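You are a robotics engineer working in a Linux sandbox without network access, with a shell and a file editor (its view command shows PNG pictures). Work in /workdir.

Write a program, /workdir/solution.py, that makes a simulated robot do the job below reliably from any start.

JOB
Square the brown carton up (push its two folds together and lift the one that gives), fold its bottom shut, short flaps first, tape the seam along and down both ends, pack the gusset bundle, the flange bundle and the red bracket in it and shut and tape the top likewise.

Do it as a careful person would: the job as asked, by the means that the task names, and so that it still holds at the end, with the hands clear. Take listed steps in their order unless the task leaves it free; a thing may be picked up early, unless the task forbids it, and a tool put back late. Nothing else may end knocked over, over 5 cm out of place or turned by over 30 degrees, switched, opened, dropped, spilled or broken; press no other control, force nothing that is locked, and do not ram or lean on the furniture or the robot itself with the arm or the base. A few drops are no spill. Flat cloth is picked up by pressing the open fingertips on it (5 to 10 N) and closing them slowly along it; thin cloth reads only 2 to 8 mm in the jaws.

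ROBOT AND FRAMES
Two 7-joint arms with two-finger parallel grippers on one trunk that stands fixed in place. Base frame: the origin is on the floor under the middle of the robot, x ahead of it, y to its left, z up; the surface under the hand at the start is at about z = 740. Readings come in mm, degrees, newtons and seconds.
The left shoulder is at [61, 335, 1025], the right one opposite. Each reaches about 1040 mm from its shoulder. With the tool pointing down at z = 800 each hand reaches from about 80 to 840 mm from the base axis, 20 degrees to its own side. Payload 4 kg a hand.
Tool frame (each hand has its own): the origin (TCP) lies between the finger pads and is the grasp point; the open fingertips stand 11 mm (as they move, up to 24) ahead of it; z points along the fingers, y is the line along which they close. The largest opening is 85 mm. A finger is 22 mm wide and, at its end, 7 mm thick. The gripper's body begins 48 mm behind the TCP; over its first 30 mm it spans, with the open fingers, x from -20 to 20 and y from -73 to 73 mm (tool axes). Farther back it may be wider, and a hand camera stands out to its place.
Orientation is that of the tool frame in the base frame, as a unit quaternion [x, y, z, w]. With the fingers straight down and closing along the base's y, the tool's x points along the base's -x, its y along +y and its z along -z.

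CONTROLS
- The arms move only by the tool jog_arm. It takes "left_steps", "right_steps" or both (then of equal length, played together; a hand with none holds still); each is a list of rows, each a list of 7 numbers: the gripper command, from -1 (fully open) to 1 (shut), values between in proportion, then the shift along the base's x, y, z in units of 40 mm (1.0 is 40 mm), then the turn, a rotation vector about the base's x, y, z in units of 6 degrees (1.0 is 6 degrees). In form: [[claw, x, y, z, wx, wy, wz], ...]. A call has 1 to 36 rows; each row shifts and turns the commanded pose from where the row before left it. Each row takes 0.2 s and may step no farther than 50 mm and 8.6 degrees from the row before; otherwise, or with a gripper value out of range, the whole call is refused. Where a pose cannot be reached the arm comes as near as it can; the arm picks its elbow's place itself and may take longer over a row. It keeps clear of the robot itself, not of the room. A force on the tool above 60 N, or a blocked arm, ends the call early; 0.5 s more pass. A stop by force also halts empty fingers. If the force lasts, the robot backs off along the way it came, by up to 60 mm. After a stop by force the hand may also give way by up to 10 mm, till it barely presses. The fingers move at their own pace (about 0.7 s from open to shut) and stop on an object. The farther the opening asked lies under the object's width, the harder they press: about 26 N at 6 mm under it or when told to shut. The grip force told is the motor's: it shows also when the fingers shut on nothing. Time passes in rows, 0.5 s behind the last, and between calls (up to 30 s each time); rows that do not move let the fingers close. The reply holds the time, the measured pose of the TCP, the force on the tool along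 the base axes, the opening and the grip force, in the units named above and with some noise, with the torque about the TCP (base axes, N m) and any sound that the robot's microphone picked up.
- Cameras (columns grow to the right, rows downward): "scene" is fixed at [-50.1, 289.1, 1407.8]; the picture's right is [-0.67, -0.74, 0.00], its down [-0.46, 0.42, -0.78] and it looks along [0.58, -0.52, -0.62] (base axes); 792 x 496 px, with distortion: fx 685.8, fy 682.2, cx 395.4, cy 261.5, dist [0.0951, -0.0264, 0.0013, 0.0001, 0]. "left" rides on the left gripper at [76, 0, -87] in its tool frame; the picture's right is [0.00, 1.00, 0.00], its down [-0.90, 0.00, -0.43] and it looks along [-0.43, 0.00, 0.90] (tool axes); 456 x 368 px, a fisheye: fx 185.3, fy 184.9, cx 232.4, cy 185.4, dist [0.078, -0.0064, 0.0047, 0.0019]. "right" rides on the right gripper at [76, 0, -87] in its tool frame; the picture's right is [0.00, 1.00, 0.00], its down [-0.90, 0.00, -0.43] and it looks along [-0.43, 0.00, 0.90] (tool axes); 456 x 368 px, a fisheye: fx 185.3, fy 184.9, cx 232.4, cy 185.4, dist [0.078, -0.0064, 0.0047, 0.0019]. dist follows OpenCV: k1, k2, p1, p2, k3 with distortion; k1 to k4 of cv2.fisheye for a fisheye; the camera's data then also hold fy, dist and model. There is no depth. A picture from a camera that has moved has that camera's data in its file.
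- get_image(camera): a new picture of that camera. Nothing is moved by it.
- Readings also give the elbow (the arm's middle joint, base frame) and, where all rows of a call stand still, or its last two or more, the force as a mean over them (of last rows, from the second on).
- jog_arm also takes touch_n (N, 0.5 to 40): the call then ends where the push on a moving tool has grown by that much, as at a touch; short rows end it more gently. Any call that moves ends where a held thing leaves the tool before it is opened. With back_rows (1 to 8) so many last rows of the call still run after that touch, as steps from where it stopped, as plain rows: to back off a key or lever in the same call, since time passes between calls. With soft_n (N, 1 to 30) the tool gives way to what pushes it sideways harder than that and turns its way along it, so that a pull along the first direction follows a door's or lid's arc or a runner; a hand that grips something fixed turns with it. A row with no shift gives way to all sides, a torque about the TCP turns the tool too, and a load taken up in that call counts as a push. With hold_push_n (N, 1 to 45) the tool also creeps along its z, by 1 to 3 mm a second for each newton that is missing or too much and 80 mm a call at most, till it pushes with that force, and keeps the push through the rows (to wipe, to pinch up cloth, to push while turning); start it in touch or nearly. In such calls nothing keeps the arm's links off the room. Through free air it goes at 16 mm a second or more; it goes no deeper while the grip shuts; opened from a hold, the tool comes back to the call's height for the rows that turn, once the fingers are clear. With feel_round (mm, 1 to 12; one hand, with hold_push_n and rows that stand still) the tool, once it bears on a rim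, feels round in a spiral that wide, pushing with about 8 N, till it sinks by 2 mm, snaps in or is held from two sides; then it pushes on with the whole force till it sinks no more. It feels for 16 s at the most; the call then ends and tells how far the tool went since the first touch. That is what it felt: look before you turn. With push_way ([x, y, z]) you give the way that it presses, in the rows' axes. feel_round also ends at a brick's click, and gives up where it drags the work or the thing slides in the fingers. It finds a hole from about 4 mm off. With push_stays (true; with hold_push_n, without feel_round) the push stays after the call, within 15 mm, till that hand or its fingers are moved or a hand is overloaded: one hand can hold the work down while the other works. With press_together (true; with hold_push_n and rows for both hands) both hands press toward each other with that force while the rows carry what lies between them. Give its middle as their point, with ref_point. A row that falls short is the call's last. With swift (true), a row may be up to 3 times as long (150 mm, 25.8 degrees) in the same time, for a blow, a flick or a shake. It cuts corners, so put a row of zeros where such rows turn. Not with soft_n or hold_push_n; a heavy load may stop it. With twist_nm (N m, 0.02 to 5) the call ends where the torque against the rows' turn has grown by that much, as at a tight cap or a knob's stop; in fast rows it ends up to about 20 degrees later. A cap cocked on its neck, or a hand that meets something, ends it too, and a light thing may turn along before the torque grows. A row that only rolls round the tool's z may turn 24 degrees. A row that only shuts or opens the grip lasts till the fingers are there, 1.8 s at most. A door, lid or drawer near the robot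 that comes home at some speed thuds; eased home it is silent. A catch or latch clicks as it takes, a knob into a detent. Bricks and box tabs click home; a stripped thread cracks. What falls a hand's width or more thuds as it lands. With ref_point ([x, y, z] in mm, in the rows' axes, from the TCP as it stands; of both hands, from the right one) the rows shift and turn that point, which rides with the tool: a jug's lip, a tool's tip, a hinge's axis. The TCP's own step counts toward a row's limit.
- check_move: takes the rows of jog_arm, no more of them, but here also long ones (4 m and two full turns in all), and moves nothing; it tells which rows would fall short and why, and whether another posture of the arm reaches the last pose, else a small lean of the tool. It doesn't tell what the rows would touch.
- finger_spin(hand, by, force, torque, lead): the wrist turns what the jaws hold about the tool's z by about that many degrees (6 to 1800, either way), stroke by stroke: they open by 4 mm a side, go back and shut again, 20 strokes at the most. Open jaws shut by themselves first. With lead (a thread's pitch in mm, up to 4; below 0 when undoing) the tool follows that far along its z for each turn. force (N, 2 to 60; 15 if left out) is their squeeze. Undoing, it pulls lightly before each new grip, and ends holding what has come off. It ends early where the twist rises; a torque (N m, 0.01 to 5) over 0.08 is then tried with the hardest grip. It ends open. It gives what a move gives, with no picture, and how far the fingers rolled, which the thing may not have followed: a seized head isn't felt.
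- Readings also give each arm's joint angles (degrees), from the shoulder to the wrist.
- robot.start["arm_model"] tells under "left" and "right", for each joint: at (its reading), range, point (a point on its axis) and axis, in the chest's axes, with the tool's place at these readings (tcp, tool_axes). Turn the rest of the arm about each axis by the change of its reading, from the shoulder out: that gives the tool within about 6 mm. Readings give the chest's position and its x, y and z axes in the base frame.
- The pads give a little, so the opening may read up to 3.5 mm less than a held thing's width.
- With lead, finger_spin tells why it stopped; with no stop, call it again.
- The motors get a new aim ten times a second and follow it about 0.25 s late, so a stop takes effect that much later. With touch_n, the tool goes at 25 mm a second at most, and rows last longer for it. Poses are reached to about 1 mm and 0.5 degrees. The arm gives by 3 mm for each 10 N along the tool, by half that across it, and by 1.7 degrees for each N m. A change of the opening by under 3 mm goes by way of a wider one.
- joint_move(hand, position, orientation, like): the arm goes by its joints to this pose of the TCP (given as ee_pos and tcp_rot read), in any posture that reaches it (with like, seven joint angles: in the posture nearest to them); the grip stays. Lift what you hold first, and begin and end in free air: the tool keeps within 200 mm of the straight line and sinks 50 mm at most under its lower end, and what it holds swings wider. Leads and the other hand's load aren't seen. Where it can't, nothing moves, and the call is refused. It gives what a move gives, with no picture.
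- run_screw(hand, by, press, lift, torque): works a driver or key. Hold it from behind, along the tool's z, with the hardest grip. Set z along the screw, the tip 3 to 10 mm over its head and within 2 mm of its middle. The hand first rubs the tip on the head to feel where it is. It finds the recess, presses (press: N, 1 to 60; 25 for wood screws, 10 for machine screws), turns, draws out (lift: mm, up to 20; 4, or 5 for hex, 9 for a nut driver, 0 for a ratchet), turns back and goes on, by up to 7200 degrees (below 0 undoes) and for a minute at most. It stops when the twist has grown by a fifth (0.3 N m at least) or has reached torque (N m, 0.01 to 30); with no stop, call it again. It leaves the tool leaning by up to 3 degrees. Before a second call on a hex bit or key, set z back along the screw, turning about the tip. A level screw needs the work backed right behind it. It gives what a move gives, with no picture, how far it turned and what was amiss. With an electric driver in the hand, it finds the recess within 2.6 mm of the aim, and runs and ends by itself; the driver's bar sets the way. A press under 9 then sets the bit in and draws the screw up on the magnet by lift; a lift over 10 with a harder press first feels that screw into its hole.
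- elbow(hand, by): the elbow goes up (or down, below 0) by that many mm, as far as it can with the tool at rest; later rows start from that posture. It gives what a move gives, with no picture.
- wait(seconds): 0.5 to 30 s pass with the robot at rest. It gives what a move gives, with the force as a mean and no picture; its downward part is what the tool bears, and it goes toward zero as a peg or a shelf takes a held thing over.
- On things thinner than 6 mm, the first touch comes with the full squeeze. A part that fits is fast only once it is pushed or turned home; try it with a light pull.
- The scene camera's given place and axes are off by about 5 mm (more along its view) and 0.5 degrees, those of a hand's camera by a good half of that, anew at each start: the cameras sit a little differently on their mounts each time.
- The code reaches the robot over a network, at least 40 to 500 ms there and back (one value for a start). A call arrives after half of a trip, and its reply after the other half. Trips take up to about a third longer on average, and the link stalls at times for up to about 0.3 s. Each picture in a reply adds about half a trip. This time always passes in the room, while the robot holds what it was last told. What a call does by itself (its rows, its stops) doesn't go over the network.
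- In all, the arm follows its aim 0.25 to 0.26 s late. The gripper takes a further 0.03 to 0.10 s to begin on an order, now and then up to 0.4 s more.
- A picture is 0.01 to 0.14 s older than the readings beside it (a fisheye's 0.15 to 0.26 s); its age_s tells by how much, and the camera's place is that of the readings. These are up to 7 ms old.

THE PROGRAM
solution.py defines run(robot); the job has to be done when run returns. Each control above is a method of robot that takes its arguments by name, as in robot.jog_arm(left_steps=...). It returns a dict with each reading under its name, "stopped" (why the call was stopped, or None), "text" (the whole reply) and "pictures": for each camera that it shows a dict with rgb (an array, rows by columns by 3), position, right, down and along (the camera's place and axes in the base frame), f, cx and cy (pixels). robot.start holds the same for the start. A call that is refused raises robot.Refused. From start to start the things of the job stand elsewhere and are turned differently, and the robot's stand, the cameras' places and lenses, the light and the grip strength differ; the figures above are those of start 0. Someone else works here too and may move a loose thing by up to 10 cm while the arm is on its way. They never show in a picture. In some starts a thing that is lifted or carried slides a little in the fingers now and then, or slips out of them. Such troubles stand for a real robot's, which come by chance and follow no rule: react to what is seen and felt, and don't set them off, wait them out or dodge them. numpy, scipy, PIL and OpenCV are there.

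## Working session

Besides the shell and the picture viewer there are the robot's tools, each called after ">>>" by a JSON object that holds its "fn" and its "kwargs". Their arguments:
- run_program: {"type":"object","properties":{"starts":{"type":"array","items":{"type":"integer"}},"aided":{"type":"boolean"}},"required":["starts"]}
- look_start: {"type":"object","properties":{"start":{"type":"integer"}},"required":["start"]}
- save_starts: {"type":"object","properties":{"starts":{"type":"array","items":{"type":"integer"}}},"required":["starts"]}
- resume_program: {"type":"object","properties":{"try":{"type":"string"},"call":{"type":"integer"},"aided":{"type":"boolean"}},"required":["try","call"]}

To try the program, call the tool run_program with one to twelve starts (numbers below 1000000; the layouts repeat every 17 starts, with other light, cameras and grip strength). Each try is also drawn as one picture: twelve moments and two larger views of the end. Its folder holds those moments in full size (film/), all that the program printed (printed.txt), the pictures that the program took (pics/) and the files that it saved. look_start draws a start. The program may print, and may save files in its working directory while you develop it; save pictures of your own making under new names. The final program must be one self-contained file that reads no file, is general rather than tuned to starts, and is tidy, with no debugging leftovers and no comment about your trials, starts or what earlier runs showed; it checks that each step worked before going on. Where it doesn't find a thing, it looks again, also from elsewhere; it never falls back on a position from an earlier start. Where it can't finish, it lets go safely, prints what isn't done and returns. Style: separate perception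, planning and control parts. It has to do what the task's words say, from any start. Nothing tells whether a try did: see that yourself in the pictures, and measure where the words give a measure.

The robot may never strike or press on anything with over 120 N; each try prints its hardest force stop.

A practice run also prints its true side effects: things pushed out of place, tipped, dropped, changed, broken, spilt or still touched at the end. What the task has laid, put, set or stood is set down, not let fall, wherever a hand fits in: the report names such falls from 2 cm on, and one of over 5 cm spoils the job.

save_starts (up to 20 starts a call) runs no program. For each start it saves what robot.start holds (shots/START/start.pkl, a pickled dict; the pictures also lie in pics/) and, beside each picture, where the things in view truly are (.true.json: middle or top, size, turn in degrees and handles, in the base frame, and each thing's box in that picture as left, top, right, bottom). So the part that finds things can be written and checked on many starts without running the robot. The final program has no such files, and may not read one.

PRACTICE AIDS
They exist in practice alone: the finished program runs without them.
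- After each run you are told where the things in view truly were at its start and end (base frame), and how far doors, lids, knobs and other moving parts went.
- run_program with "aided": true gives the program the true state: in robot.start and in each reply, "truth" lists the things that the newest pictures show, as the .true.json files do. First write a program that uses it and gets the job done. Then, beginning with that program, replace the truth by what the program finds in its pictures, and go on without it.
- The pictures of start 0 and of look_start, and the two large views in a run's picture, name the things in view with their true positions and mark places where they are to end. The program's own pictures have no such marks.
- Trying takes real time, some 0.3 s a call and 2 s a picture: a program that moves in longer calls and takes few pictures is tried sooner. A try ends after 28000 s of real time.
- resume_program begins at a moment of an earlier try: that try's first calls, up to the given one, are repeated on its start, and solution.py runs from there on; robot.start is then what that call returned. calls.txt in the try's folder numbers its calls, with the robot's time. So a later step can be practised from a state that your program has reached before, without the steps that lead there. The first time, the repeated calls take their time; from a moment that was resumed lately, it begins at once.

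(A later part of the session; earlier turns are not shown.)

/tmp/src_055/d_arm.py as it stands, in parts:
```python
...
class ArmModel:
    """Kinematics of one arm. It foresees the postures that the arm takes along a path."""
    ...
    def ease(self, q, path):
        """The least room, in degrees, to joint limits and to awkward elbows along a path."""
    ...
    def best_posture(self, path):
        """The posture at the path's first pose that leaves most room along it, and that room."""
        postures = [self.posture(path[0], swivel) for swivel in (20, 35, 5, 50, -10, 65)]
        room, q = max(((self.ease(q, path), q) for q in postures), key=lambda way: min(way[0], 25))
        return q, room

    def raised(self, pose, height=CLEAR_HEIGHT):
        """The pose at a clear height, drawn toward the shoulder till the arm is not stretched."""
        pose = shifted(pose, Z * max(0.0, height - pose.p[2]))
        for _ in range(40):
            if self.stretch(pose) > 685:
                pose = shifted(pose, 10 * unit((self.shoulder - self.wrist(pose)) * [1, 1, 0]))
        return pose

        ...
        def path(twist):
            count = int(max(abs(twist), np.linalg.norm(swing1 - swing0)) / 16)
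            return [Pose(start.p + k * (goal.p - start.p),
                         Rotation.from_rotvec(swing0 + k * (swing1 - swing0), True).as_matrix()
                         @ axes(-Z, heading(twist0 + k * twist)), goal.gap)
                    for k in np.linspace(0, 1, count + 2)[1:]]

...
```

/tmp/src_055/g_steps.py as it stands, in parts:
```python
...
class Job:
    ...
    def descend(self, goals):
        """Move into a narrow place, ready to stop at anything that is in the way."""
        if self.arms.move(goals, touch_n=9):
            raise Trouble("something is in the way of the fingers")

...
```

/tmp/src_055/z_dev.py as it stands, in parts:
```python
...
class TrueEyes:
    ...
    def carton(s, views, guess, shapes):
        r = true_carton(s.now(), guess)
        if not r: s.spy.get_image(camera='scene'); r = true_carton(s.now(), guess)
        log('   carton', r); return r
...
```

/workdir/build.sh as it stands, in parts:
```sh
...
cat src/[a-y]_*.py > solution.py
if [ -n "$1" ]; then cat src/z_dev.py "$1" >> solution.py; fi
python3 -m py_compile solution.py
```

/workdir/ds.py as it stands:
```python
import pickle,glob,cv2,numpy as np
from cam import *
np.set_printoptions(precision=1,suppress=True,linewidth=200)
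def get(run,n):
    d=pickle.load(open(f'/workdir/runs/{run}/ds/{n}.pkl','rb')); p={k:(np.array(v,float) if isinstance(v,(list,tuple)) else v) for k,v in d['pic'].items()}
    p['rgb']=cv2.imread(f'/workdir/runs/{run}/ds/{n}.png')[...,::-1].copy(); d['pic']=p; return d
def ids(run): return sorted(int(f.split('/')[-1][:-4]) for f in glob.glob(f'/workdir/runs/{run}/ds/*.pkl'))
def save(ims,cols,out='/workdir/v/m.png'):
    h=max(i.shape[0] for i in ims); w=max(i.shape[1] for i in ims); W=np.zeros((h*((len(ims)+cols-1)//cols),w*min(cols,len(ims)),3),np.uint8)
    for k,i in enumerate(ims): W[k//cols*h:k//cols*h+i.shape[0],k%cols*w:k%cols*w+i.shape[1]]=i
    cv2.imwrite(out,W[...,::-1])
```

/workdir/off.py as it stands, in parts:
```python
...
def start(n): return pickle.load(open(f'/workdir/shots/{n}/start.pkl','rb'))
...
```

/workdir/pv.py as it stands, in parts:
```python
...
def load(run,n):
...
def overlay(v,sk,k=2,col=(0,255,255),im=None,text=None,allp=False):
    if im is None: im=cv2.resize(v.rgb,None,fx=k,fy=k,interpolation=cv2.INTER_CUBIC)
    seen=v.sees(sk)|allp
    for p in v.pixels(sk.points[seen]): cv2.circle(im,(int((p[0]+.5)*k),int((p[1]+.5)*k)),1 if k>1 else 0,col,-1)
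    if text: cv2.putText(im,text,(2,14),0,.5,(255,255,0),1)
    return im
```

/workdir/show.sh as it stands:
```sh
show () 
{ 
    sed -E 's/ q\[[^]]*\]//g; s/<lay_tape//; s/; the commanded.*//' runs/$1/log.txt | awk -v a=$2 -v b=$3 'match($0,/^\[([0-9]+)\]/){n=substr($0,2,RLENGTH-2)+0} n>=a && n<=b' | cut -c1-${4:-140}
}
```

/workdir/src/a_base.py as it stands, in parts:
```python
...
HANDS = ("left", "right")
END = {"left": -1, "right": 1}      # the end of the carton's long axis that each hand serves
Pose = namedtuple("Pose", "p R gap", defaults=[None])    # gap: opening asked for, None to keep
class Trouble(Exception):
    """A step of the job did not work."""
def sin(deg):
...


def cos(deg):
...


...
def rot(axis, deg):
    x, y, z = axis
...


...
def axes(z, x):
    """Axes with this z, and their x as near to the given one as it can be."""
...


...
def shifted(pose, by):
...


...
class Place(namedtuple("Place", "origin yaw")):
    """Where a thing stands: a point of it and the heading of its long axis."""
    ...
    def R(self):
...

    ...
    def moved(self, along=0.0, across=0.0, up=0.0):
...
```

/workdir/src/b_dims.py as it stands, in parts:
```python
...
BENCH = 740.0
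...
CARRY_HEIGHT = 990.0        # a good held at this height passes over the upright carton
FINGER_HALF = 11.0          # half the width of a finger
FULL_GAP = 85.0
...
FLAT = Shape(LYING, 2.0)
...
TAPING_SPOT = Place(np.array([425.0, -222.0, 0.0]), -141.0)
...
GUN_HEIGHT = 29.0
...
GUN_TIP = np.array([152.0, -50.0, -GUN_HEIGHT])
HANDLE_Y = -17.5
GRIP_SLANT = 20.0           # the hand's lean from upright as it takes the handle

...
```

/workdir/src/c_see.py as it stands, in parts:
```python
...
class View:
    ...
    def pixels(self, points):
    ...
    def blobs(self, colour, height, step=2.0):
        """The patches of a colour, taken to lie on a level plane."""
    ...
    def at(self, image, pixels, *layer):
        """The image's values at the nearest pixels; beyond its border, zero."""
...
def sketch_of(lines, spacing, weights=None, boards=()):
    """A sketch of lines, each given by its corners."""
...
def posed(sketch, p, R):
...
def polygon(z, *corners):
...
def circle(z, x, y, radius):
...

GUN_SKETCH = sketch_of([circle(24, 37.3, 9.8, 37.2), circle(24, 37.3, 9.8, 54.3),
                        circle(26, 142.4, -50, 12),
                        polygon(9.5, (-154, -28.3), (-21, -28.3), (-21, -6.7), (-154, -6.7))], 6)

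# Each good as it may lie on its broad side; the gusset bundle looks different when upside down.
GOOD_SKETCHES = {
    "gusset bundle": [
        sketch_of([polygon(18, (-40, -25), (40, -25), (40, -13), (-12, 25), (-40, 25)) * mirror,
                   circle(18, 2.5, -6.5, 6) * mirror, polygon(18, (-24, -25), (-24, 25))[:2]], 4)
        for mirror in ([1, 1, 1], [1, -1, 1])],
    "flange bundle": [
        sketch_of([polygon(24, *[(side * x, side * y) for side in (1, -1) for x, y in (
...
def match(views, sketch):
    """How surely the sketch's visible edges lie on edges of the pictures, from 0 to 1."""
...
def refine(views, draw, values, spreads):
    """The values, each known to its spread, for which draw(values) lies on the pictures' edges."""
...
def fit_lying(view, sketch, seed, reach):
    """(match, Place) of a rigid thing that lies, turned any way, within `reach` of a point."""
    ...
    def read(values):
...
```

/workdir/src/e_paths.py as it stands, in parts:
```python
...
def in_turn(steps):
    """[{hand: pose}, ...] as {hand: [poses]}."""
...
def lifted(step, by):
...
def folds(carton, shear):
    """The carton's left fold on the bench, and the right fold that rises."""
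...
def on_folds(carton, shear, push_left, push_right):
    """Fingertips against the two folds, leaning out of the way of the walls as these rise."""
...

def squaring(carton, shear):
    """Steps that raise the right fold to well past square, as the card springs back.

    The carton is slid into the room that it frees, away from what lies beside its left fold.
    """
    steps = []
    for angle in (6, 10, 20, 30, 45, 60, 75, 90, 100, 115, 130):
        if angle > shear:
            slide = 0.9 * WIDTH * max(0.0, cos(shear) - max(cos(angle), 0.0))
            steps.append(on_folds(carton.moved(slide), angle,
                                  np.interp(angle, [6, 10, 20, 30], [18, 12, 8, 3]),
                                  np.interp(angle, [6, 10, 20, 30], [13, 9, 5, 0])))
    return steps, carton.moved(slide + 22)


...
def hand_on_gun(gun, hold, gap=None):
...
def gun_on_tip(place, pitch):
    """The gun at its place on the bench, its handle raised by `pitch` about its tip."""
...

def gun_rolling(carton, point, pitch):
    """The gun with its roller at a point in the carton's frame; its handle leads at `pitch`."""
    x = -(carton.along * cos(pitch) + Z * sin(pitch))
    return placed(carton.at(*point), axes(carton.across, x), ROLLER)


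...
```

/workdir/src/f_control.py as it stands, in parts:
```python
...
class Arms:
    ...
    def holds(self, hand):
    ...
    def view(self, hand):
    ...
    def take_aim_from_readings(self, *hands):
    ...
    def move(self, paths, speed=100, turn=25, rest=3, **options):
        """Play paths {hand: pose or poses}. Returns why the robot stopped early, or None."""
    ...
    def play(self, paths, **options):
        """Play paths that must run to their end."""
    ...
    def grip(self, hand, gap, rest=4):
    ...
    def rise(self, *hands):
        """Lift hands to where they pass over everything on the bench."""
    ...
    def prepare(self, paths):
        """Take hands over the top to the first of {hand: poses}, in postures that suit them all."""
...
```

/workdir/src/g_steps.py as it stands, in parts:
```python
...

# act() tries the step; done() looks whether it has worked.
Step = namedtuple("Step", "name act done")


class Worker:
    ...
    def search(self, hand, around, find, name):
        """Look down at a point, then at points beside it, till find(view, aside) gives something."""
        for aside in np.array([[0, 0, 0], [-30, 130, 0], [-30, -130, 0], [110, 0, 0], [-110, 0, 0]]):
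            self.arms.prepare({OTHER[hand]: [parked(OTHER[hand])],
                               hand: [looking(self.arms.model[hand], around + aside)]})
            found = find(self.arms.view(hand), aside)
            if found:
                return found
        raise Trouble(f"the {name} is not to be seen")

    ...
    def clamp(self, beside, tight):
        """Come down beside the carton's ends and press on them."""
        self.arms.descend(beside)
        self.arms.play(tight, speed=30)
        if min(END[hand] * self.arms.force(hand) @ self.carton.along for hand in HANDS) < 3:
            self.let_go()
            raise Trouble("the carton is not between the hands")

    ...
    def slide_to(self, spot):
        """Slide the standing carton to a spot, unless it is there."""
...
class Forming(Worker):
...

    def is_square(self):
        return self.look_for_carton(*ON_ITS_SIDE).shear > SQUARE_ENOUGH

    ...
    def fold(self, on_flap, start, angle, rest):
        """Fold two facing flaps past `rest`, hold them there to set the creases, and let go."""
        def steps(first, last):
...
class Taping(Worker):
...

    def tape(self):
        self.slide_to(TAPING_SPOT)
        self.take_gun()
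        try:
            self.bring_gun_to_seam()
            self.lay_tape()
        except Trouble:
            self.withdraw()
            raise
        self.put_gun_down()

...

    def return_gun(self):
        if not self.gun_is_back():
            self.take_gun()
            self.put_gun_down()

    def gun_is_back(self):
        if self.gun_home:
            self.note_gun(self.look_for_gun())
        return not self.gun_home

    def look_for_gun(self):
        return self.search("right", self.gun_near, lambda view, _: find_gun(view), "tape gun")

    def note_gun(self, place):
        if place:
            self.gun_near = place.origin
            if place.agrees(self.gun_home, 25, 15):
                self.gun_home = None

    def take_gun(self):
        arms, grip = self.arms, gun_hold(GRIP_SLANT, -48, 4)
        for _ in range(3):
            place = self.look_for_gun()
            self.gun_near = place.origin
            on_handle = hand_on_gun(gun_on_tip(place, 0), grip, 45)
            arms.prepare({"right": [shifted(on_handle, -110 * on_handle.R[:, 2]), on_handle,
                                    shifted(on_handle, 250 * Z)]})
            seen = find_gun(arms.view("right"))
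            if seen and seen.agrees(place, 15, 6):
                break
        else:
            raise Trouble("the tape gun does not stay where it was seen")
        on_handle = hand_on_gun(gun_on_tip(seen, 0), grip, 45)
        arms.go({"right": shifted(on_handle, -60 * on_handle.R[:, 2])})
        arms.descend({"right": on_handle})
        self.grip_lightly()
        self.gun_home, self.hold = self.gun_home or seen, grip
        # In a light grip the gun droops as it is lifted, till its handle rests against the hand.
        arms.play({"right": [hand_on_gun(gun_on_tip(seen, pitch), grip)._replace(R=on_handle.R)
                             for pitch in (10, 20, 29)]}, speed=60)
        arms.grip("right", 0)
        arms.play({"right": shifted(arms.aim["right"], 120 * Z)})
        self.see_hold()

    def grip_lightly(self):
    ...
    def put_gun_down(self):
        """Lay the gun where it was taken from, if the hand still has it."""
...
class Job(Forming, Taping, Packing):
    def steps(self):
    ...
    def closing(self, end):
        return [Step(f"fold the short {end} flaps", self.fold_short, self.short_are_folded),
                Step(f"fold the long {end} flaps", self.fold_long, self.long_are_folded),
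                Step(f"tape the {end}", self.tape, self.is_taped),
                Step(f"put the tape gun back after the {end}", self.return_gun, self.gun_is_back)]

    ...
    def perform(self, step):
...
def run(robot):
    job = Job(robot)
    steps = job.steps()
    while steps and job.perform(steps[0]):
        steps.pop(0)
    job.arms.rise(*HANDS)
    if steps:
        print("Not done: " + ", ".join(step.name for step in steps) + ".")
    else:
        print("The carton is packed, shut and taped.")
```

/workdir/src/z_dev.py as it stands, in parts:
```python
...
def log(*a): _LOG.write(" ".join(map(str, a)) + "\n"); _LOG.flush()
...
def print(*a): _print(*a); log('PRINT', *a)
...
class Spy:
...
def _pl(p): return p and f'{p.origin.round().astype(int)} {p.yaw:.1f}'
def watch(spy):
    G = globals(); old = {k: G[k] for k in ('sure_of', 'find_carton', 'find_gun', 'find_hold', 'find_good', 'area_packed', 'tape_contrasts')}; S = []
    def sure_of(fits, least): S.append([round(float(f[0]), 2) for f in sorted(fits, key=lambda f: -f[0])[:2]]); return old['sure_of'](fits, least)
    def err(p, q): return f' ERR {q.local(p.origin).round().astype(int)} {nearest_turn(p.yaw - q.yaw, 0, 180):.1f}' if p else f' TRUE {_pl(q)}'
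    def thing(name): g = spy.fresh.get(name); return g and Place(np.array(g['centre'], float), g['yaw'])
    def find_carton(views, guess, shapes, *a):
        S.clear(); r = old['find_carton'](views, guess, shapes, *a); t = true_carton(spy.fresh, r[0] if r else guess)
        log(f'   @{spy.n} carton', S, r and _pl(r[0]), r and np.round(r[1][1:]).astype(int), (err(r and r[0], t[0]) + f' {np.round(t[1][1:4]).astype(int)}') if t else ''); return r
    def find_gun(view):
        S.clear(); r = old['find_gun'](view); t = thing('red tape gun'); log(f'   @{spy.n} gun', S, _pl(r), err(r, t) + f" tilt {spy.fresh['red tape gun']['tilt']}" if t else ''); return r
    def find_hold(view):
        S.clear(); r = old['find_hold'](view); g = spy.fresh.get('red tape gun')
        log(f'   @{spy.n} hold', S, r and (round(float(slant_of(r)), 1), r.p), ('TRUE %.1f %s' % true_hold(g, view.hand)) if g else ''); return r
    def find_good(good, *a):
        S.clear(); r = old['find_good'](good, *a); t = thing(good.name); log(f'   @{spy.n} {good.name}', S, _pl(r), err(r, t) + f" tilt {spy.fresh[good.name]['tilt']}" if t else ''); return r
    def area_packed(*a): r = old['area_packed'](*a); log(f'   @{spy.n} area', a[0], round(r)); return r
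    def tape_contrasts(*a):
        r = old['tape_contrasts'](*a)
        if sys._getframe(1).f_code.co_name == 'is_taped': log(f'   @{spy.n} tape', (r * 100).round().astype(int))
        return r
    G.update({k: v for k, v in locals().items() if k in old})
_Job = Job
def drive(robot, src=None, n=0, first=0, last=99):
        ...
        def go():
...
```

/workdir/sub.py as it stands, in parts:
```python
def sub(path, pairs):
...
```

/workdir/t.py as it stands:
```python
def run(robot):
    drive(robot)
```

```bash
cd /workdir; cat > /tmp/a.py <<'E'
exec(open('/workdir/pv.py').read())
np.set_printoptions(precision=1,suppress=True,linewidth=200)
run='060_start51'
vs=[load(run,n) for n in (153,154,157,159,162,164,166)]
OV=rot(Y,-3.7)@rot(X,180)
def sk(v):
    x0,y0,y1,x2,y2,x3,y3,x4,y4=v[3:12]
    s=sketch_of([polygon(-28,(x0,y0),(x0,y1),(x2,y2),(x3,y3),(x4,y4)),
        polygon(-9.5,(-35,-28.3),(-154,-28.3),(-154,-6.7),(-35,-6.7))[:4],
        circle(-24,37.3,9.8,37.2)[:12],circle(-24,37.3,9.8,54.3)[:16]],6)
    return s
def draw(v):
    p=Place(np.array([v[0],v[1],767.]),v[2]); s=sk(v); return posed(s,p.origin,p.R@OV)
v0=[433,-361,10,-34.5,-28.5,25.5,71,22.5,151,-48,145,-58]
print(circle(-24,37.3,9.8,37.2)[:,:2].T, circle(-24,37.3,9.8,54.3)[:,:2].T)
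r=refine(vs,draw,v0,[2,2,1]+[5]*9); print(r)
for v in vs: print(round(match([v],draw(r)),2),end=' ')
ims=[]
for v in vs[:6]:
    s=draw(r); im=overlay(v,s,4); c=v.pixels(np.array([[433,-361,767.]]))[0]*4; x,y=np.clip(c.astype(int)-[280,220],0,[1824-560,1472-440]); ims.append(im[y:y+440,x:x+560])
cv2.imwrite('v/m.png',np.vstack([np.hstack(ims[:3]),np.hstack(ims[3:6])])[...,::-1])
E
python3 /tmp/a.py
```

```text
[[ 73.4  70.2  65.1  58.4  50.5  41.8  32.8  24.1  16.2   9.5   4.4   1.2   0.1   1.2   4.4   9.5  16.2  24.1  32.8  41.8  50.5  58.4  65.1  70.2  73.4  74.5  73.4]
 [ 18.7  27.1  34.5  40.4  44.6  46.7  46.7  44.6  40.4  34.5  27.1  18.7   9.8   0.9  -7.5 -14.9 -20.8 -25.  -27.1 -27.1 -25.  -20.8 -14.9  -7.5   0.9   9.8  18.7]] [[ 90.7  88.1  83.9  78.2  71.2  63.   54.1  44.6  34.9  25.2  16.    7.4  -0.2  -6.6 -11.6 -15.  -16.8 -16.8 -15.  -11.6  -6.6  -0.2   7.4  16.   25.2  34.9  44.6  54.1  63.   71.2  78.2  83.9
   88.1  90.7  91.6  90.7]
 [ 19.5  28.9  37.7  45.5  52.3  57.6  61.4  63.6  64.   62.7  59.7  55.1  49.   41.7  33.4  24.2  14.7   4.9  -4.6 -13.8 -22.1 -29.4 -35.5 -40.1 -43.1 -44.4 -44.  -41.8 -38.  -32.7 -25.9 -18.1
   -9.3   0.1   9.8  19.5]]
[ 434.6 -361.5   10.3  -41.4  -28.8   24.8   68.6   24.   156.2  -45.3  147.7  -52.6]
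0.85 0.94 0.98 0.94 0.59 0.61 0.96 
```

View /workdir/v/m.png

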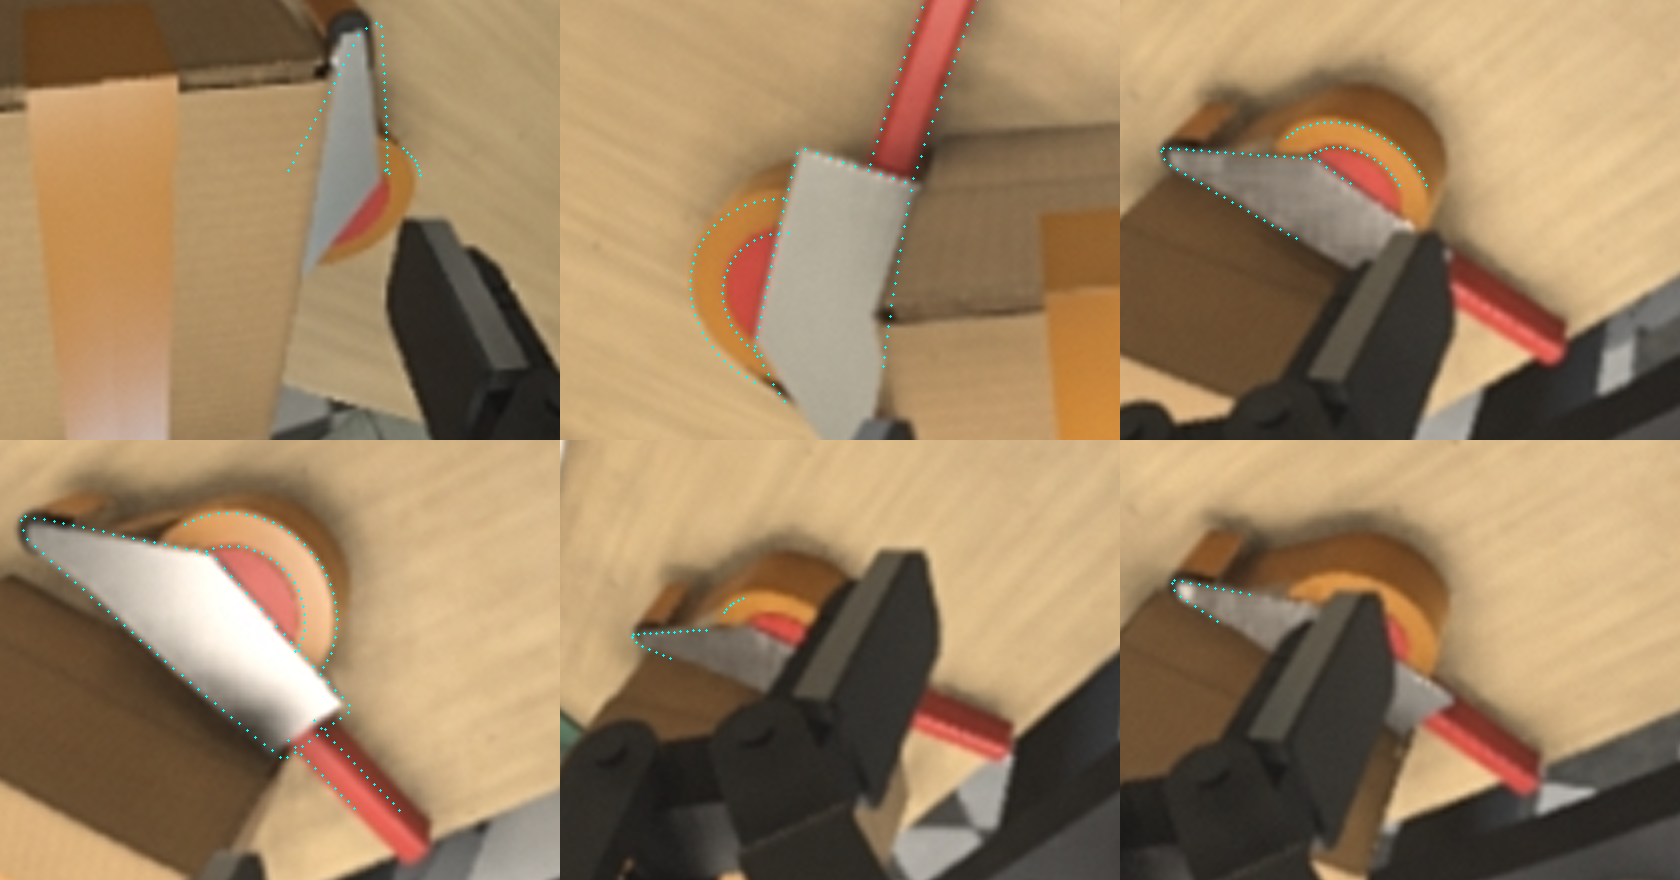

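```bash
cd /workdir; . show.sh; show 060_start56 226 241 190; for s in 53 54 55 57 58 59 60 61; do grep "carry<turn_over" runs/060_start$s/log.txt | grep -v reach_carton | sed -E 's/ q\[[^]]*\]//g' | cut -c1-150 | head -3; done; cat runs/060_start56/printed.txt; sed -n 230,240p runs/060_start56/calls.txt | cut -c1-200
```

```text
[226] reach_carton<carry joint_move 629s | l [442 -26 1075] F[-0.1 -1. -0.3] g55/0 
[227] reach_carton<carry joint_move 633s | r [453 -360 1075] F[0.5 0. -0.3] g55/0 
[228] reach_carton<carry 634s | l [442 -26 1075] F[0.4 0.6 0. ] g55/0 | r [453 -360 1075] F[0.4 -0.2 -0.3] g55/0 
[229] reach_carton<carry 636s | l [442 -26 992] F[0. 1.2 -0.7] g55/0 | r [452 -360 993] F[0.5 0.6 0.1] g55/0 
   @231 carton [[0.91]] [ 440 -193  864] -89.8 [87 90 90  1]  ERR [-1  0  0] 1.2 [87 96 90]
[232] reach_carton<carry 640s | l [447 -26 992] F[0.1 0.4 0.7] g55/0 | r [447 -360 993] F[0.2 -0.1 -0.3] g55/0 
[233] clamp<carry 646s | l [446 -34 877] F[-0.6 -0.1 0. ] g55/0 | r [446 -352 877] F[0.8 0. -0.7] g55/0 
[234] clamp<carry 648s | l [445 -58 876] F[-3.2 12.6 1.5] g56/4 | r [449 -330 877] F[3.5 -12.9 -1.6] g56/4 
[235] carry<turn_over 656s | l [444 -61 925] F[0.6 14.5 0.4] g56/5 | r [440 -327 929] F[-1.6 -13.9 2.3] g56/4 
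[236] carry<turn_over 660s | l [447 -59 931] F[0.3 2.3 0.6] g55/1 | r [442 -329 933] F[-0.2 -1.5 -1.4] g55/0 !! stopped in row 15 (left hand): the held thing left the tool
[237] let_go<carry 662s | l [446 -35 930] F[-1. -0.3 -0.1] g55/0 | r [441 -354 933] F[0.2 0.4 -0.1] g55/0 
[238] let_go<carry 664s | l [447 -15 1060] F[0.5 -0.3 -0.6] g55/0 | r [441 -374 1064] F[0. -0.3 0.4] g55/0 
[239] search<look_for_carton 668s | l [399 145 1074] F[-0.6 0.5 0.4] g55/0 | r [401 -209 1075] F[0.3 0.1 -0.3] g85/0 
   @240 carton [[0.9]] [ 439 -198  790] -88.7 [93  2  2  0]  ERR [-4  2  0] 0.3 [92  1  1]
=== step 7 pack the gusset bundle from call 240
[241] search<take_good joint_move 672s | r [400 -536 1075] F[0.4 0. 0.4] g85/0 
[179] carry<turn_over 491s | l [444 -62 926] F[-1.5 13.9 -0.4] g53/4 | r [441 -328 928] F[-0.1 -13.4 0.9] g56/4 
[180] carry<turn_over 497s | l [447 -57 821] F[1.4 12.4 -1.3] g53/3 | r [446 -328 823] F[-1.3 -13.5 0.3] g56/2 
[181] carry<turn_over 499s | l [448 -58 802] F[-0.5 2.4 0.1] g53/0 | r [446 -331 802] F[0.1 -3.1 0.7] g55/1 !! stopped in row 9 (left hand): the force
[179] carry<turn_over 495s | l [442 -62 927] F[0.3 13.7 -0.2] g56/4 | r [441 -328 928] F[-0.3 -12.9 -1.2] g57/4 
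[180] carry<turn_over 501s | l [446 -59 821] F[-0.5 11.1 -0.2] g56/2 | r [446 -330 822] F[0.7 -12.6 -0.3] g56/2 
[181] carry<turn_over 504s | l [446 -59 802] F[1.4 2.8 0.5] g55/0 | r [446 -332 801] F[0.9 -1.6 -0.1] g55/0 !! stopped in row 9 (right hand): the forc
[171] carry<turn_over 503s | l [442 -62 927] F[0.4 13.4 -0.7] g56/3 | r [442 -328 928] F[-1.1 -13.1 0.1] g57/4 
[172] carry<turn_over 509s | l [447 -59 823] F[0.1 12.1 -0.5] g56/2 | r [446 -330 823] F[-0.8 -12.9 -0.9] g55/2 
[173] carry<turn_over 511s | l [448 -59 802] F[-0.3 2.3 -0.2] g55/0 | r [446 -332 802] F[1.1 -3.7 -0.1] g54/0 !! stopped in row 9 (left hand): the for
[178] carry<turn_over 489s | l [444 -63 927] F[0.3 13. -0.2] g57/4 | r [441 -328 928] F[0.7 -14.2 -0.4] g56/4 
[179] carry<turn_over 495s | l [447 -59 821] F[0.7 12.9 -0.7] g56/3 | r [445 -330 822] F[0.6 -13.5 1.5] g56/2 
[180] carry<turn_over 498s | l [448 -59 803] F[-0.3 2.4 -1.1] g55/0 | r [445 -332 803] F[0.1 -1.2 -0.4] g55/0 !! stopped in row 8 (left hand): the for
[182] carry<turn_over 511s | l [442 -62 926] F[0.2 14.1 0.1] g56/4 | r [441 -328 928] F[0.2 -13.2 -0.9] g56/4 
[183] carry<turn_over 517s | l [448 -59 821] F[-0.9 13.3 0.4] g56/2 | r [446 -330 822] F[0.6 -13.8 -0.4] g56/3 
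[184] carry<turn_over 519s | l [447 -59 802] F[-0.3 2.2 1.3] g55/0 | r [446 -331 803] F[-0.3 -2.4 0.2] g55/0 !! stopped in row 9 (left hand): the forc
[178] carry<turn_over 501s | l [443 -62 928] F[-0.2 13.5 0.9] g55/4 | r [442 -328 928] F[0.3 -13.3 -0.1] g56/4 
[179] carry<turn_over 507s | l [446 -60 821] F[-0.4 13. -0.1] g54/2 | r [446 -331 823] F[0.4 -13.3 -0.9] g56/3 
[180] carry<turn_over 509s | l [447 -59 802] F[-0.6 2.5 0.9] g53/0 | r [446 -332 802] F[0.7 -2.1 1.6] g55/1 !! stopped in row 9 (left hand): the force
[183] carry<turn_over 586s | l [443 -62 926] F[-0.1 14.8 -0.1] g57/4 | r [441 -328 928] F[0.4 -14.3 0.1] g56/4 
[184] carry<turn_over 592s | l [446 -60 819] F[0. 12.9 -0.4] g56/3 | r [446 -330 823] F[-0.4 -12.2 -0.7] g55/1 
[185] carry<turn_over 595s | l [447 -59 802] F[0.6 2.5 0.4] g55/1 | r [446 -331 804] F[0.1 -2. 2. ] g55/1 !! stopped in row 9 (left hand): the force o
[180] carry<turn_over 509s | l [442 -62 927] F[0.3 13. 0.1] g57/4 | r [441 -328 928] F[0.5 -13.9 0. ] g56/4 
[181] carry<turn_over 515s | l [447 -59 820] F[-0.9 12.5 -0.7] g57/2 | r [446 -330 823] F[1.5 -12.4 0.1] g56/2 
[182] carry<turn_over 518s | l [447 -59 802] F[0.5 2.4 0.2] g55/1 | r [446 -331 803] F[0.6 -2.5 0.2] g55/0 !! stopped in row 9 (right hand): the force
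Trying to tape the bottom: the tape gun has slipped out of the hand.
Not yet done: tape the bottom.
Trying to tape the bottom: the left hand cannot get to where it is needed.
Not yet done: tape the bottom.
The carton is packed, shut and taped.
230 636.0 s get_image
231 636.3 s get_image
232 639.5 s jog_arm
233 645.5 s jog_arm
234 647.8 s jog_arm
235 655.8 s jog_arm
236 659.5 s jog_arm
237 661.6 s jog_arm
238 663.5 s jog_arm
239 668.1 s jog_arm
240 668.4 s get_image
```

```bash
cd /workdir; cat sub.py; cat > /tmp/e.py <<'E'
import sys; sys.path.insert(0,'/workdir')
from sub import sub
sub('src/b_dims.py',[
('''HANDLE_Y = -17.5
''','''HANDLE_Y, HANDLE_END = -17.5, -130.0
FACE_UP, FACE_DOWN = 1, -1
'''),
])
sub('src/c_see.py',[
(('GUN_SKETCH = sketch_of(','# Each good as it may lie'),
'''GUN_SKETCH = sketch_of([circle(24, 37.3, 9.8, 37.2), circle(24, 37.3, 9.8, 54.3),
                        circle(26, 142.4, -50, 12),
                        polygon(9.5, (-154, -28.3), (-21, -28.3), (-21, -6.7), (-154, -6.7))], 6)
# Face down, the gun shows its side plate, and its handle has sunk toward the bench.
GUN_BACK_SKETCH = posed(
    sketch_of([polygon(-28, (-38, -28.5), (-38, 25), (69, 24), (154, -46), (147, -54)),
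               polygon(-9.5, (-38, -28.3), (-154, -28.3), (-154, -6.7), (-38, -6.7))[:4],
               circle(-24, 37.3, 9.8, 37.2)[:10], circle(-24, 37.3, 9.8, 54.3)[:15]], 6),
    -2 * Z, rot(Y, -3.7) @ rot(X, 180))

'''),
(('def find_gun(view):','def find_hold(view):'),
'''def find_gun(view):
    """The tape gun as it lies face up on the bench, found from its red hub."""
    hubs = [blob.place.origin for blob in view.blobs("red", BENCH + 53) if blob.area > 2800]
    return sure_of([fit_lying(view, GUN_SKETCH, hub - 24 * Z, 45) for hub in hubs], 0.85)


def find_gun_face_down(view):
    """The tape gun as it lies face down, found from its red handle."""
    seeds = [blob.place.at(ahead) for blob in view.blobs("red", BENCH + GUN_HEIGHT)
             if blob.area > 1500 and blob.tray < 0.5 for ahead in (-95, 95)]
    return sure_of([fit_lying(view, GUN_BACK_SKETCH, seed, 36) for seed in seeds], 0.85)


'''),
])
sub('src/e_paths.py',[
('''def squaring(carton, shear):''','''def on_flat_carton(carton, up):
    """Fingertips on top of the flat carton, near its folds."""
    return lifted(on_folds(carton, FLAT.shear, 50, 50), 3.5 + up)


def squaring(carton, shear):'''),
('''def gun_rolling(carton, point, pitch):''','''def on_handle_end(place, face, facing, pitch, gap=None):
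    """The upright hand on the end of the gun's handle, which is raised about the gun's tip."""
    tip, end = GUN_TIP * [1, face, 1], np.array([HANDLE_END, face * HANDLE_Y, -3])
    return Pose(place.at(*(tip + rot(Y, pitch) @ (end - tip))), axes(-Z, facing * place.along), gap)


def way_to_right_gun(model, place, home):
    """Paths that lift a face-down gun till it hangs, take it home and lay it down face up.

    It turns in the fingers, and its tip slides on the bench, so that the hand stays in reach.
    """
    def way(facing):
        lifting = [on_handle_end(place.moved(-1.6 * pitch), FACE_DOWN, facing, pitch)
                   for pitch in (0, 20, 40, 60, 90)]
        laying = [on_handle_end(home.moved(-3.5 * min(pitch, 35)), FACE_UP, -facing, pitch)
                  for pitch in (98, 85, 72, 60, 48, 35, 24, 12, 1)]
        high, over = (model.raised(pose, HANGING_HEIGHT) for pose in (lifting[-1], laying[0]))
        q, room = model.best_posture([*lifting, high])
        flight = [high, *model.flight(q, high, over), shifted(laying[0], 30 * Z)]
        return min(room, model.ease(q, [*lifting, *flight, *laying])), lifting, flight, laying

    return max(way(1), way(-1), key=lambda way: way[0])[1:]


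def gun_rolling(carton, point, pitch):'''),
])
sub('src/b_dims.py',[
('''FINGER_HALF = 11.0 ''','''HANGING_HEIGHT = 1240.0     # and at this one the tape gun, hanging by the end of its handle
FINGER_HALF = 11.0 '''),
])
sub('src/g_steps.py',[
('''# act() tries the step; done() looks whether it has worked.
Step = namedtuple("Step", "name act done")
''','''SEARCH_PATTERN = np.array([[0, 0, 0], [-30, 130, 0], [-30, -130, 0], [110, 0, 0], [-110, 0, 0],
                           [110, -260, 0], [110, 260, 0]])

# act() tries the step; done() looks whether it has worked; needed: later steps depend on it.
Step = namedtuple("Step", "name act done needed", defaults=[True])
'''),
('''for aside in np.array([[0, 0, 0], [-30, 130, 0], [-30, -130, 0], [110, 0, 0], [-110, 0, 0]]):''','for aside in SEARCH_PATTERN:'),
('''        arms.descend(beside)
        arms.play(on_folds(''','''        stop = arms.move(beside, touch_n=9)
        if stop:
            if shear < 10:
                self.make_room("left" if "left hand" in stop else "right")
            raise Trouble("there was no room for the fingers beside a fold")
        arms.play(on_folds('''),
('''    def is_square(self):''','''    def make_room(self, hand):
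        """Press on the flat carton and draw it away from what lies beside this hand's fold."""
        before, self.carton = self.carton, self.carton.moved(-16 * END[hand])
        self.arms.play(in_turn([lifted(self.arms.aim, 40), on_flat_carton(before, 15)]), rest=0)
        self.arms.play(in_turn([on_flat_carton(before, 0), on_flat_carton(self.carton, 0),
                                on_flat_carton(self.carton, 20)]), speed=20)

    def is_square(self):'''),
('''    def tape(self):
        self.slide_to(TAPING_SPOT)''','''    def tape(self):
        self.return_gun()
        self.slide_to(TAPING_SPOT)'''),
(('    def return_gun(self):','    def note_gun(self, place):'),
'''    def return_gun(self):
        """Bring the gun back to where it lay, if it has fallen somewhere else."""
        if self.gun_is_back():
            return
        place, face = self.look_for_gun()
        if face == FACE_DOWN:
            self.right_gun(place)
        else:
            self.take_gun()
            over_home = hand_on_gun(gun_on_tip(self.gun_home, 25), self.hold)
            self.arms.rise("right")
            self.arms.go({"right": self.arms.model["right"].raised(over_home)}, turn=30)
            self.put_gun_down()

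    def gun_is_back(self):
        if self.gun_home:
            place, face = self.look_for_gun()
            self.note_gun(face == FACE_UP and place)
        return not self.gun_home

    def look_for_gun(self):
        def find(view, _):
            for face, find_so in ((FACE_UP, find_gun), (FACE_DOWN, find_gun_face_down)):
                place = find_so(view)
                if place:
                    self.gun_near = place.origin
                    return place, face

        return self.search("right", self.gun_near, find, "tape gun")

    def right_gun(self, place):
        """Turn the gun that lies face down over, end over end, and leave it where it belongs."""
        arms = self.arms
        (on_end, *lifting), flight, laying = way_to_right_gun(arms.model["right"], place, self.gun_home)
        arms.prepare({"right": [shifted(on_end, 90 * Z)._replace(gap=55), on_end, *lifting,
                                *flight, *laying]})
        arms.descend({"right": on_end})
        self.grip_lightly()
        arms.move({"right": lifting}, speed=80)
        arms.grip("right", 0)
        arms.move({"right": flight}, speed=150, turn=30)
        if arms.holds("right"):
            arms.move({"right": shifted(laying[0], -15 * Z)}, speed=25, touch_n=4)
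            arms.grip("right", self.light_gap)
            arms.move({"right": laying[1:4]}, speed=25, hold_push_n=4)
            arms.take_aim_from_readings("right")
            arms.move({"right": laying[4:]}, speed=60)
        arms.grip("right", 45)
        self.gun_near = arms.emptied_over["right"]

'''),
('''            place = self.look_for_gun()
            self.gun_near = place.origin
''','''            place, face = self.look_for_gun()
            if face == FACE_DOWN:
                self.gun_home = self.gun_home or place
                raise Trouble("the tape gun lies face down")
'''),
('''self.return_gun, self.gun_is_back)]''','''self.return_gun, self.gun_is_back,
                     needed=False)]'''),
(('''    steps = job.steps()
''','''    else:
        print("The carton is packed'''),
'''    undone = []
    for step in job.steps():
        if any(earlier.needed for earlier in undone) or not job.perform(step):
            undone.append(step)
    job.arms.rise(*HANDS)
    if undone:
        print("Not done: " + ", ".join(step.name for step in undone) + ".")
'''),
])
sub('src/z_dev.py',[
("'find_gun', 'find_hold'","'find_gun', 'find_gun_face_down', 'find_hold'"),
("    def find_hold(view):","""    def find_gun_face_down(view):
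        S.clear(); r = old['find_gun_face_down'](view); t = thing('red tape gun'); log(f'   @{spy.n} gun-down', S, _pl(r), err(r, t) + f" tilt {spy.fresh['red tape gun']['tilt']}" if t else ''); return r
    def find_hold(view):"""),
])
E
python3 /tmp/e.py && ./build.sh t.py && cat > /tmp/a.py <<'E'
exec(open('/workdir/pv.py').read())
run='060_start51'
for n in (153,154,157,159,162,164,166,168,170,172,174,176,178,181):
    v=load(run,n); t=time.time(); 
    seeds=[(b.place.origin.round(),round(b.area)) for b in v.blobs('red',769)]
    S=[]; o=sure_of
    def sure_of(f,l): S.append(sorted([round(x[0],2) for x in f])[::-1][:2]); return o(f,l)
    r=find_gun_face_down(v); sure_of=o
    print(n,S,r and (r.origin.round(),round(r.yaw,1)),round(time.time()-t,1),seeds)
E
python3 /tmp/a.py
```

```text
def sub(path, pairs):
    s=open(path).read()
    for a,b in pairs:
        if isinstance(a,tuple):
            i=s.index(a[0]); j=s.index(a[1],i) if a[1] else len(s); s=s[:i]+b+s[j:]
        else:
            assert s.count(a)==1,(path,a,s.count(a)); s=s.replace(a,b)
    open(path,'w').write(s)
153 [[]] None 0.1 [(array([684.,  58., 769.]), 2138)]
154 [[np.float64(0.97), np.float64(0.6)]] (array([ 430., -362.,  769.]), np.float64(10.5)) 1.0 [(array([ 339., -359.,  769.]), 2408), (array([ 490., -391.,  769.]), 978)]
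157 [[]] None 0.1 [(array([ 482., -364.,  769.]), 822)]
159 [[np.float64(0.98), np.float64(0.81)]] (array([ 436., -360.,  769.]), np.float64(9.6)) 0.9 [(array([ 354., -359.,  769.]), 1942), (array([ 480., -375.,  769.]), 914)]
162 [[]] None 0.1 []
164 [[]] None 0.0 []
166 [[]] None 0.0 [(array([ 485., -366.,  769.]), 1108)]
168 [[]] None 0.0 [(array([ 483., -364.,  769.]), 832)]
170 [[np.float64(0.98), np.float64(0.75)]] (array([ 436., -359.,  769.]), np.float64(9.7)) 1.3 [(array([ 353., -359.,  769.]), 1938), (array([ 479., -376.,  769.]), 848)]
172 [[]] None 0.1 []
174 [[]] None 0.1 []
176 [[]] None 0.1 [(array([ 484., -366.,  769.]), 1124)]
178 [[]] None 0.1 [(array([ 482., -364.,  769.]), 932)]
181 [[np.float64(0.98), np.float64(0.76)]] (array([ 436., -359.,  769.]), np.float64(9.7)) 1.0 [(array([ 356., -358.,  769.]), 1868), (array([ 479., -375.,  769.]), 864)]
```

```bash
cd /workdir; cat > /tmp/a.py <<'E'
exec(open('/workdir/pv.py').read())
st=pickle.load(open('shots/0/start.pkl','rb')); m=ArmModel(st,'right')
print(m.hand_length,m.upper,m.fore)
for home in (Place(np.array([570.,-690,769]),20.),Place(np.array([450.,-480,769]),-25.)):
  for p in ((433,-361),(560,-650),(595,-122),(400,-600)):
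    row=[]; t=time.time()
    for yaw in range(-180,180,45):
        l,f,y=way_to_right_gun(m,Place(np.array([*p,769.]),yaw),home)
        path=[m.raised(l[0]),*l,*f,*y]
        row.append(round(m.best_posture(path)[1]))
    print(home.origin[:2],p,row,round((time.time()-t)/8,1))
print([q.p.round() for q in l+f+y])
E
python3 /tmp/a.py
```

```text
309.5001354825222 420.77647954934423 314.3346128171588
[ 570. -690.] (433, -361) [-10, -10, -11, -10, -11, -11, -10, -11] 0.7
[ 570. -690.] (560, -650) [-34, -37, -40, -43, -11, -11, -10, -34] 0.8
[ 570. -690.] (595, -122) [-10, -10, -37, -11, -12, -10, -11, -10] 0.9
[ 570. -690.] (400, -600) [-34, -35, -11, -10, -10, -10, -11, -11] 1.5
[ 450. -480.] (433, -361) [2, 2, 2, -10, -10, -9, 1, 0] 1.2
[ 450. -480.] (560, -650) [0, 2, 2, 1, 2, 2, 2, -34] 0.9
[ 450. -480.] (595, -122) [2, 2, 2, 2, 1, 1, 2, 2] 1.8
[ 450. -480.] (400, -600) [2, 2, 2, -2, -3, 2, 2, 2] 1.1
[array([ 480., -704.,  766.]), array([ 484., -709.,  861.]), array([ 466., -691.,  941.]), array([ 432., -657.,  997.]), array([ 364., -588., 1022.]), array([ 364., -588., 1240.]), array([ 414., -548., 1240.]), array([ 464., -508., 1240.]), array([ 528., -536., 1046.]), array([ 528., -536., 1016.]), array([ 471., -509., 1023.]), array([ 413., -482., 1016.]), array([ 362., -458.,  997.]), array([ 316., -437.,  967.]), array([ 273., -417.,  923.]), array([ 280., -420.,  878.]), array([ 297., -428.,  824.]), array([ 322., -440.,  771.])]
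```

```bash
cd /workdir; cat > /tmp/e.py <<'E'
import sys; sys.path.insert(0,'/workdir')
from sub import sub
sub('src/b_dims.py',[('''HANGING_HEIGHT = 1240.0     # and at this one the tape gun, hanging by the end of its handle
''','')])
sub('src/e_paths.py',[
(('def on_handle_end(','def gun_rolling('),
'''def on_handle_end(place, face, facing, pitch):
    """The hand on the end of the gun's handle, which is raised about the gun's tip."""
    tip, end = GUN_TIP * [1, face, 1], np.array([HANDLE_END, face * HANDLE_Y, -3])
    slant = GRIP_SLANT if face == FACE_UP else 0.0
    return Pose(place.at(*(tip + rot(Y, pitch) @ (end - tip))),
                axes(place.along * sin(slant) - Z * cos(slant), facing * place.along))


def way_to_right_gun(model, place, home):
    """Paths that lift a face-down gun till it hangs, take it home and lay it down face up.

    It turns in the fingers, and its tip slides on the bench, so that the hand stays in reach.
    """
    def way(facing):
        lifting = [on_handle_end(place.moved(-1.8 * pitch), FACE_DOWN, facing, pitch)
                   for pitch in (0, 20, 40, 60, 90)]
        laying = [on_handle_end(home.moved(-3.5 * min(pitch, 35)), FACE_UP, -facing, pitch)
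                  for pitch in (92, 80, 70, 60, 48, 35, 24, 12, 1)]
        lifting[-1] = model.raised(lifting[-1], 1050)
        q, room = model.best_posture(lifting[::-1])
        flight = model.flight(q, lifting[-1], shifted(laying[0], 30 * Z))
        return min(room, model.ease(q, [lifting[-1], *flight, *laying])), lifting, flight, laying

    return max(way(1), way(-1), key=lambda way: way[0])[1:]


''')])
E
python3 /tmp/e.py; python3 /tmp/a.py
```

```text
309.5001354825222 420.77647954934423 314.3346128171588
[ 570. -690.] (433, -361) [20, 21, 21, 19, 4, 16, 21, 21] 0.8
[ 570. -690.] (560, -650) [-31, 20, 21, 21, 13, 21, 21, -19] 0.7
[ 570. -690.] (595, -122) [6, 2, 20, 21, 17, 20, 21, 21] 0.7
[ 570. -690.] (400, -600) [21, 21, 21, 20, 21, 21, 21, 21] 0.7
[ 450. -480.] (433, -361) [-10, -10, -10, -10, -11, -11, -11, -11] 0.7
[ 450. -480.] (560, -650) [-31, -11, -11, -11, -11, -11, -11, -19] 0.6
[ 450. -480.] (595, -122) [-11, -10, -10, -11, -11, -11, -11, -11] 0.7
[ 450. -480.] (400, -600) [-10, -11, -11, -11, -11, -11, -11, -11] 0.8
[array([ 480., -704.,  766.]), array([ 487., -711.,  861.]), array([ 472., -697.,  941.]), array([ 440., -665.,  997.]), array([ 376., -601., 1050.]), array([ 439., -562., 1050.]), array([ 502., -523., 1051.]), array([ 502., -523., 1021.]), array([ 448., -498., 1022.]), array([ 404., -478., 1014.]), array([ 362., -458.,  997.]), array([ 316., -437.,  967.]), array([ 273., -417.,  923.]), array([ 280., -420.,  878.]), array([ 297., -428.,  824.]), array([ 322., -440.,  771.])]
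```

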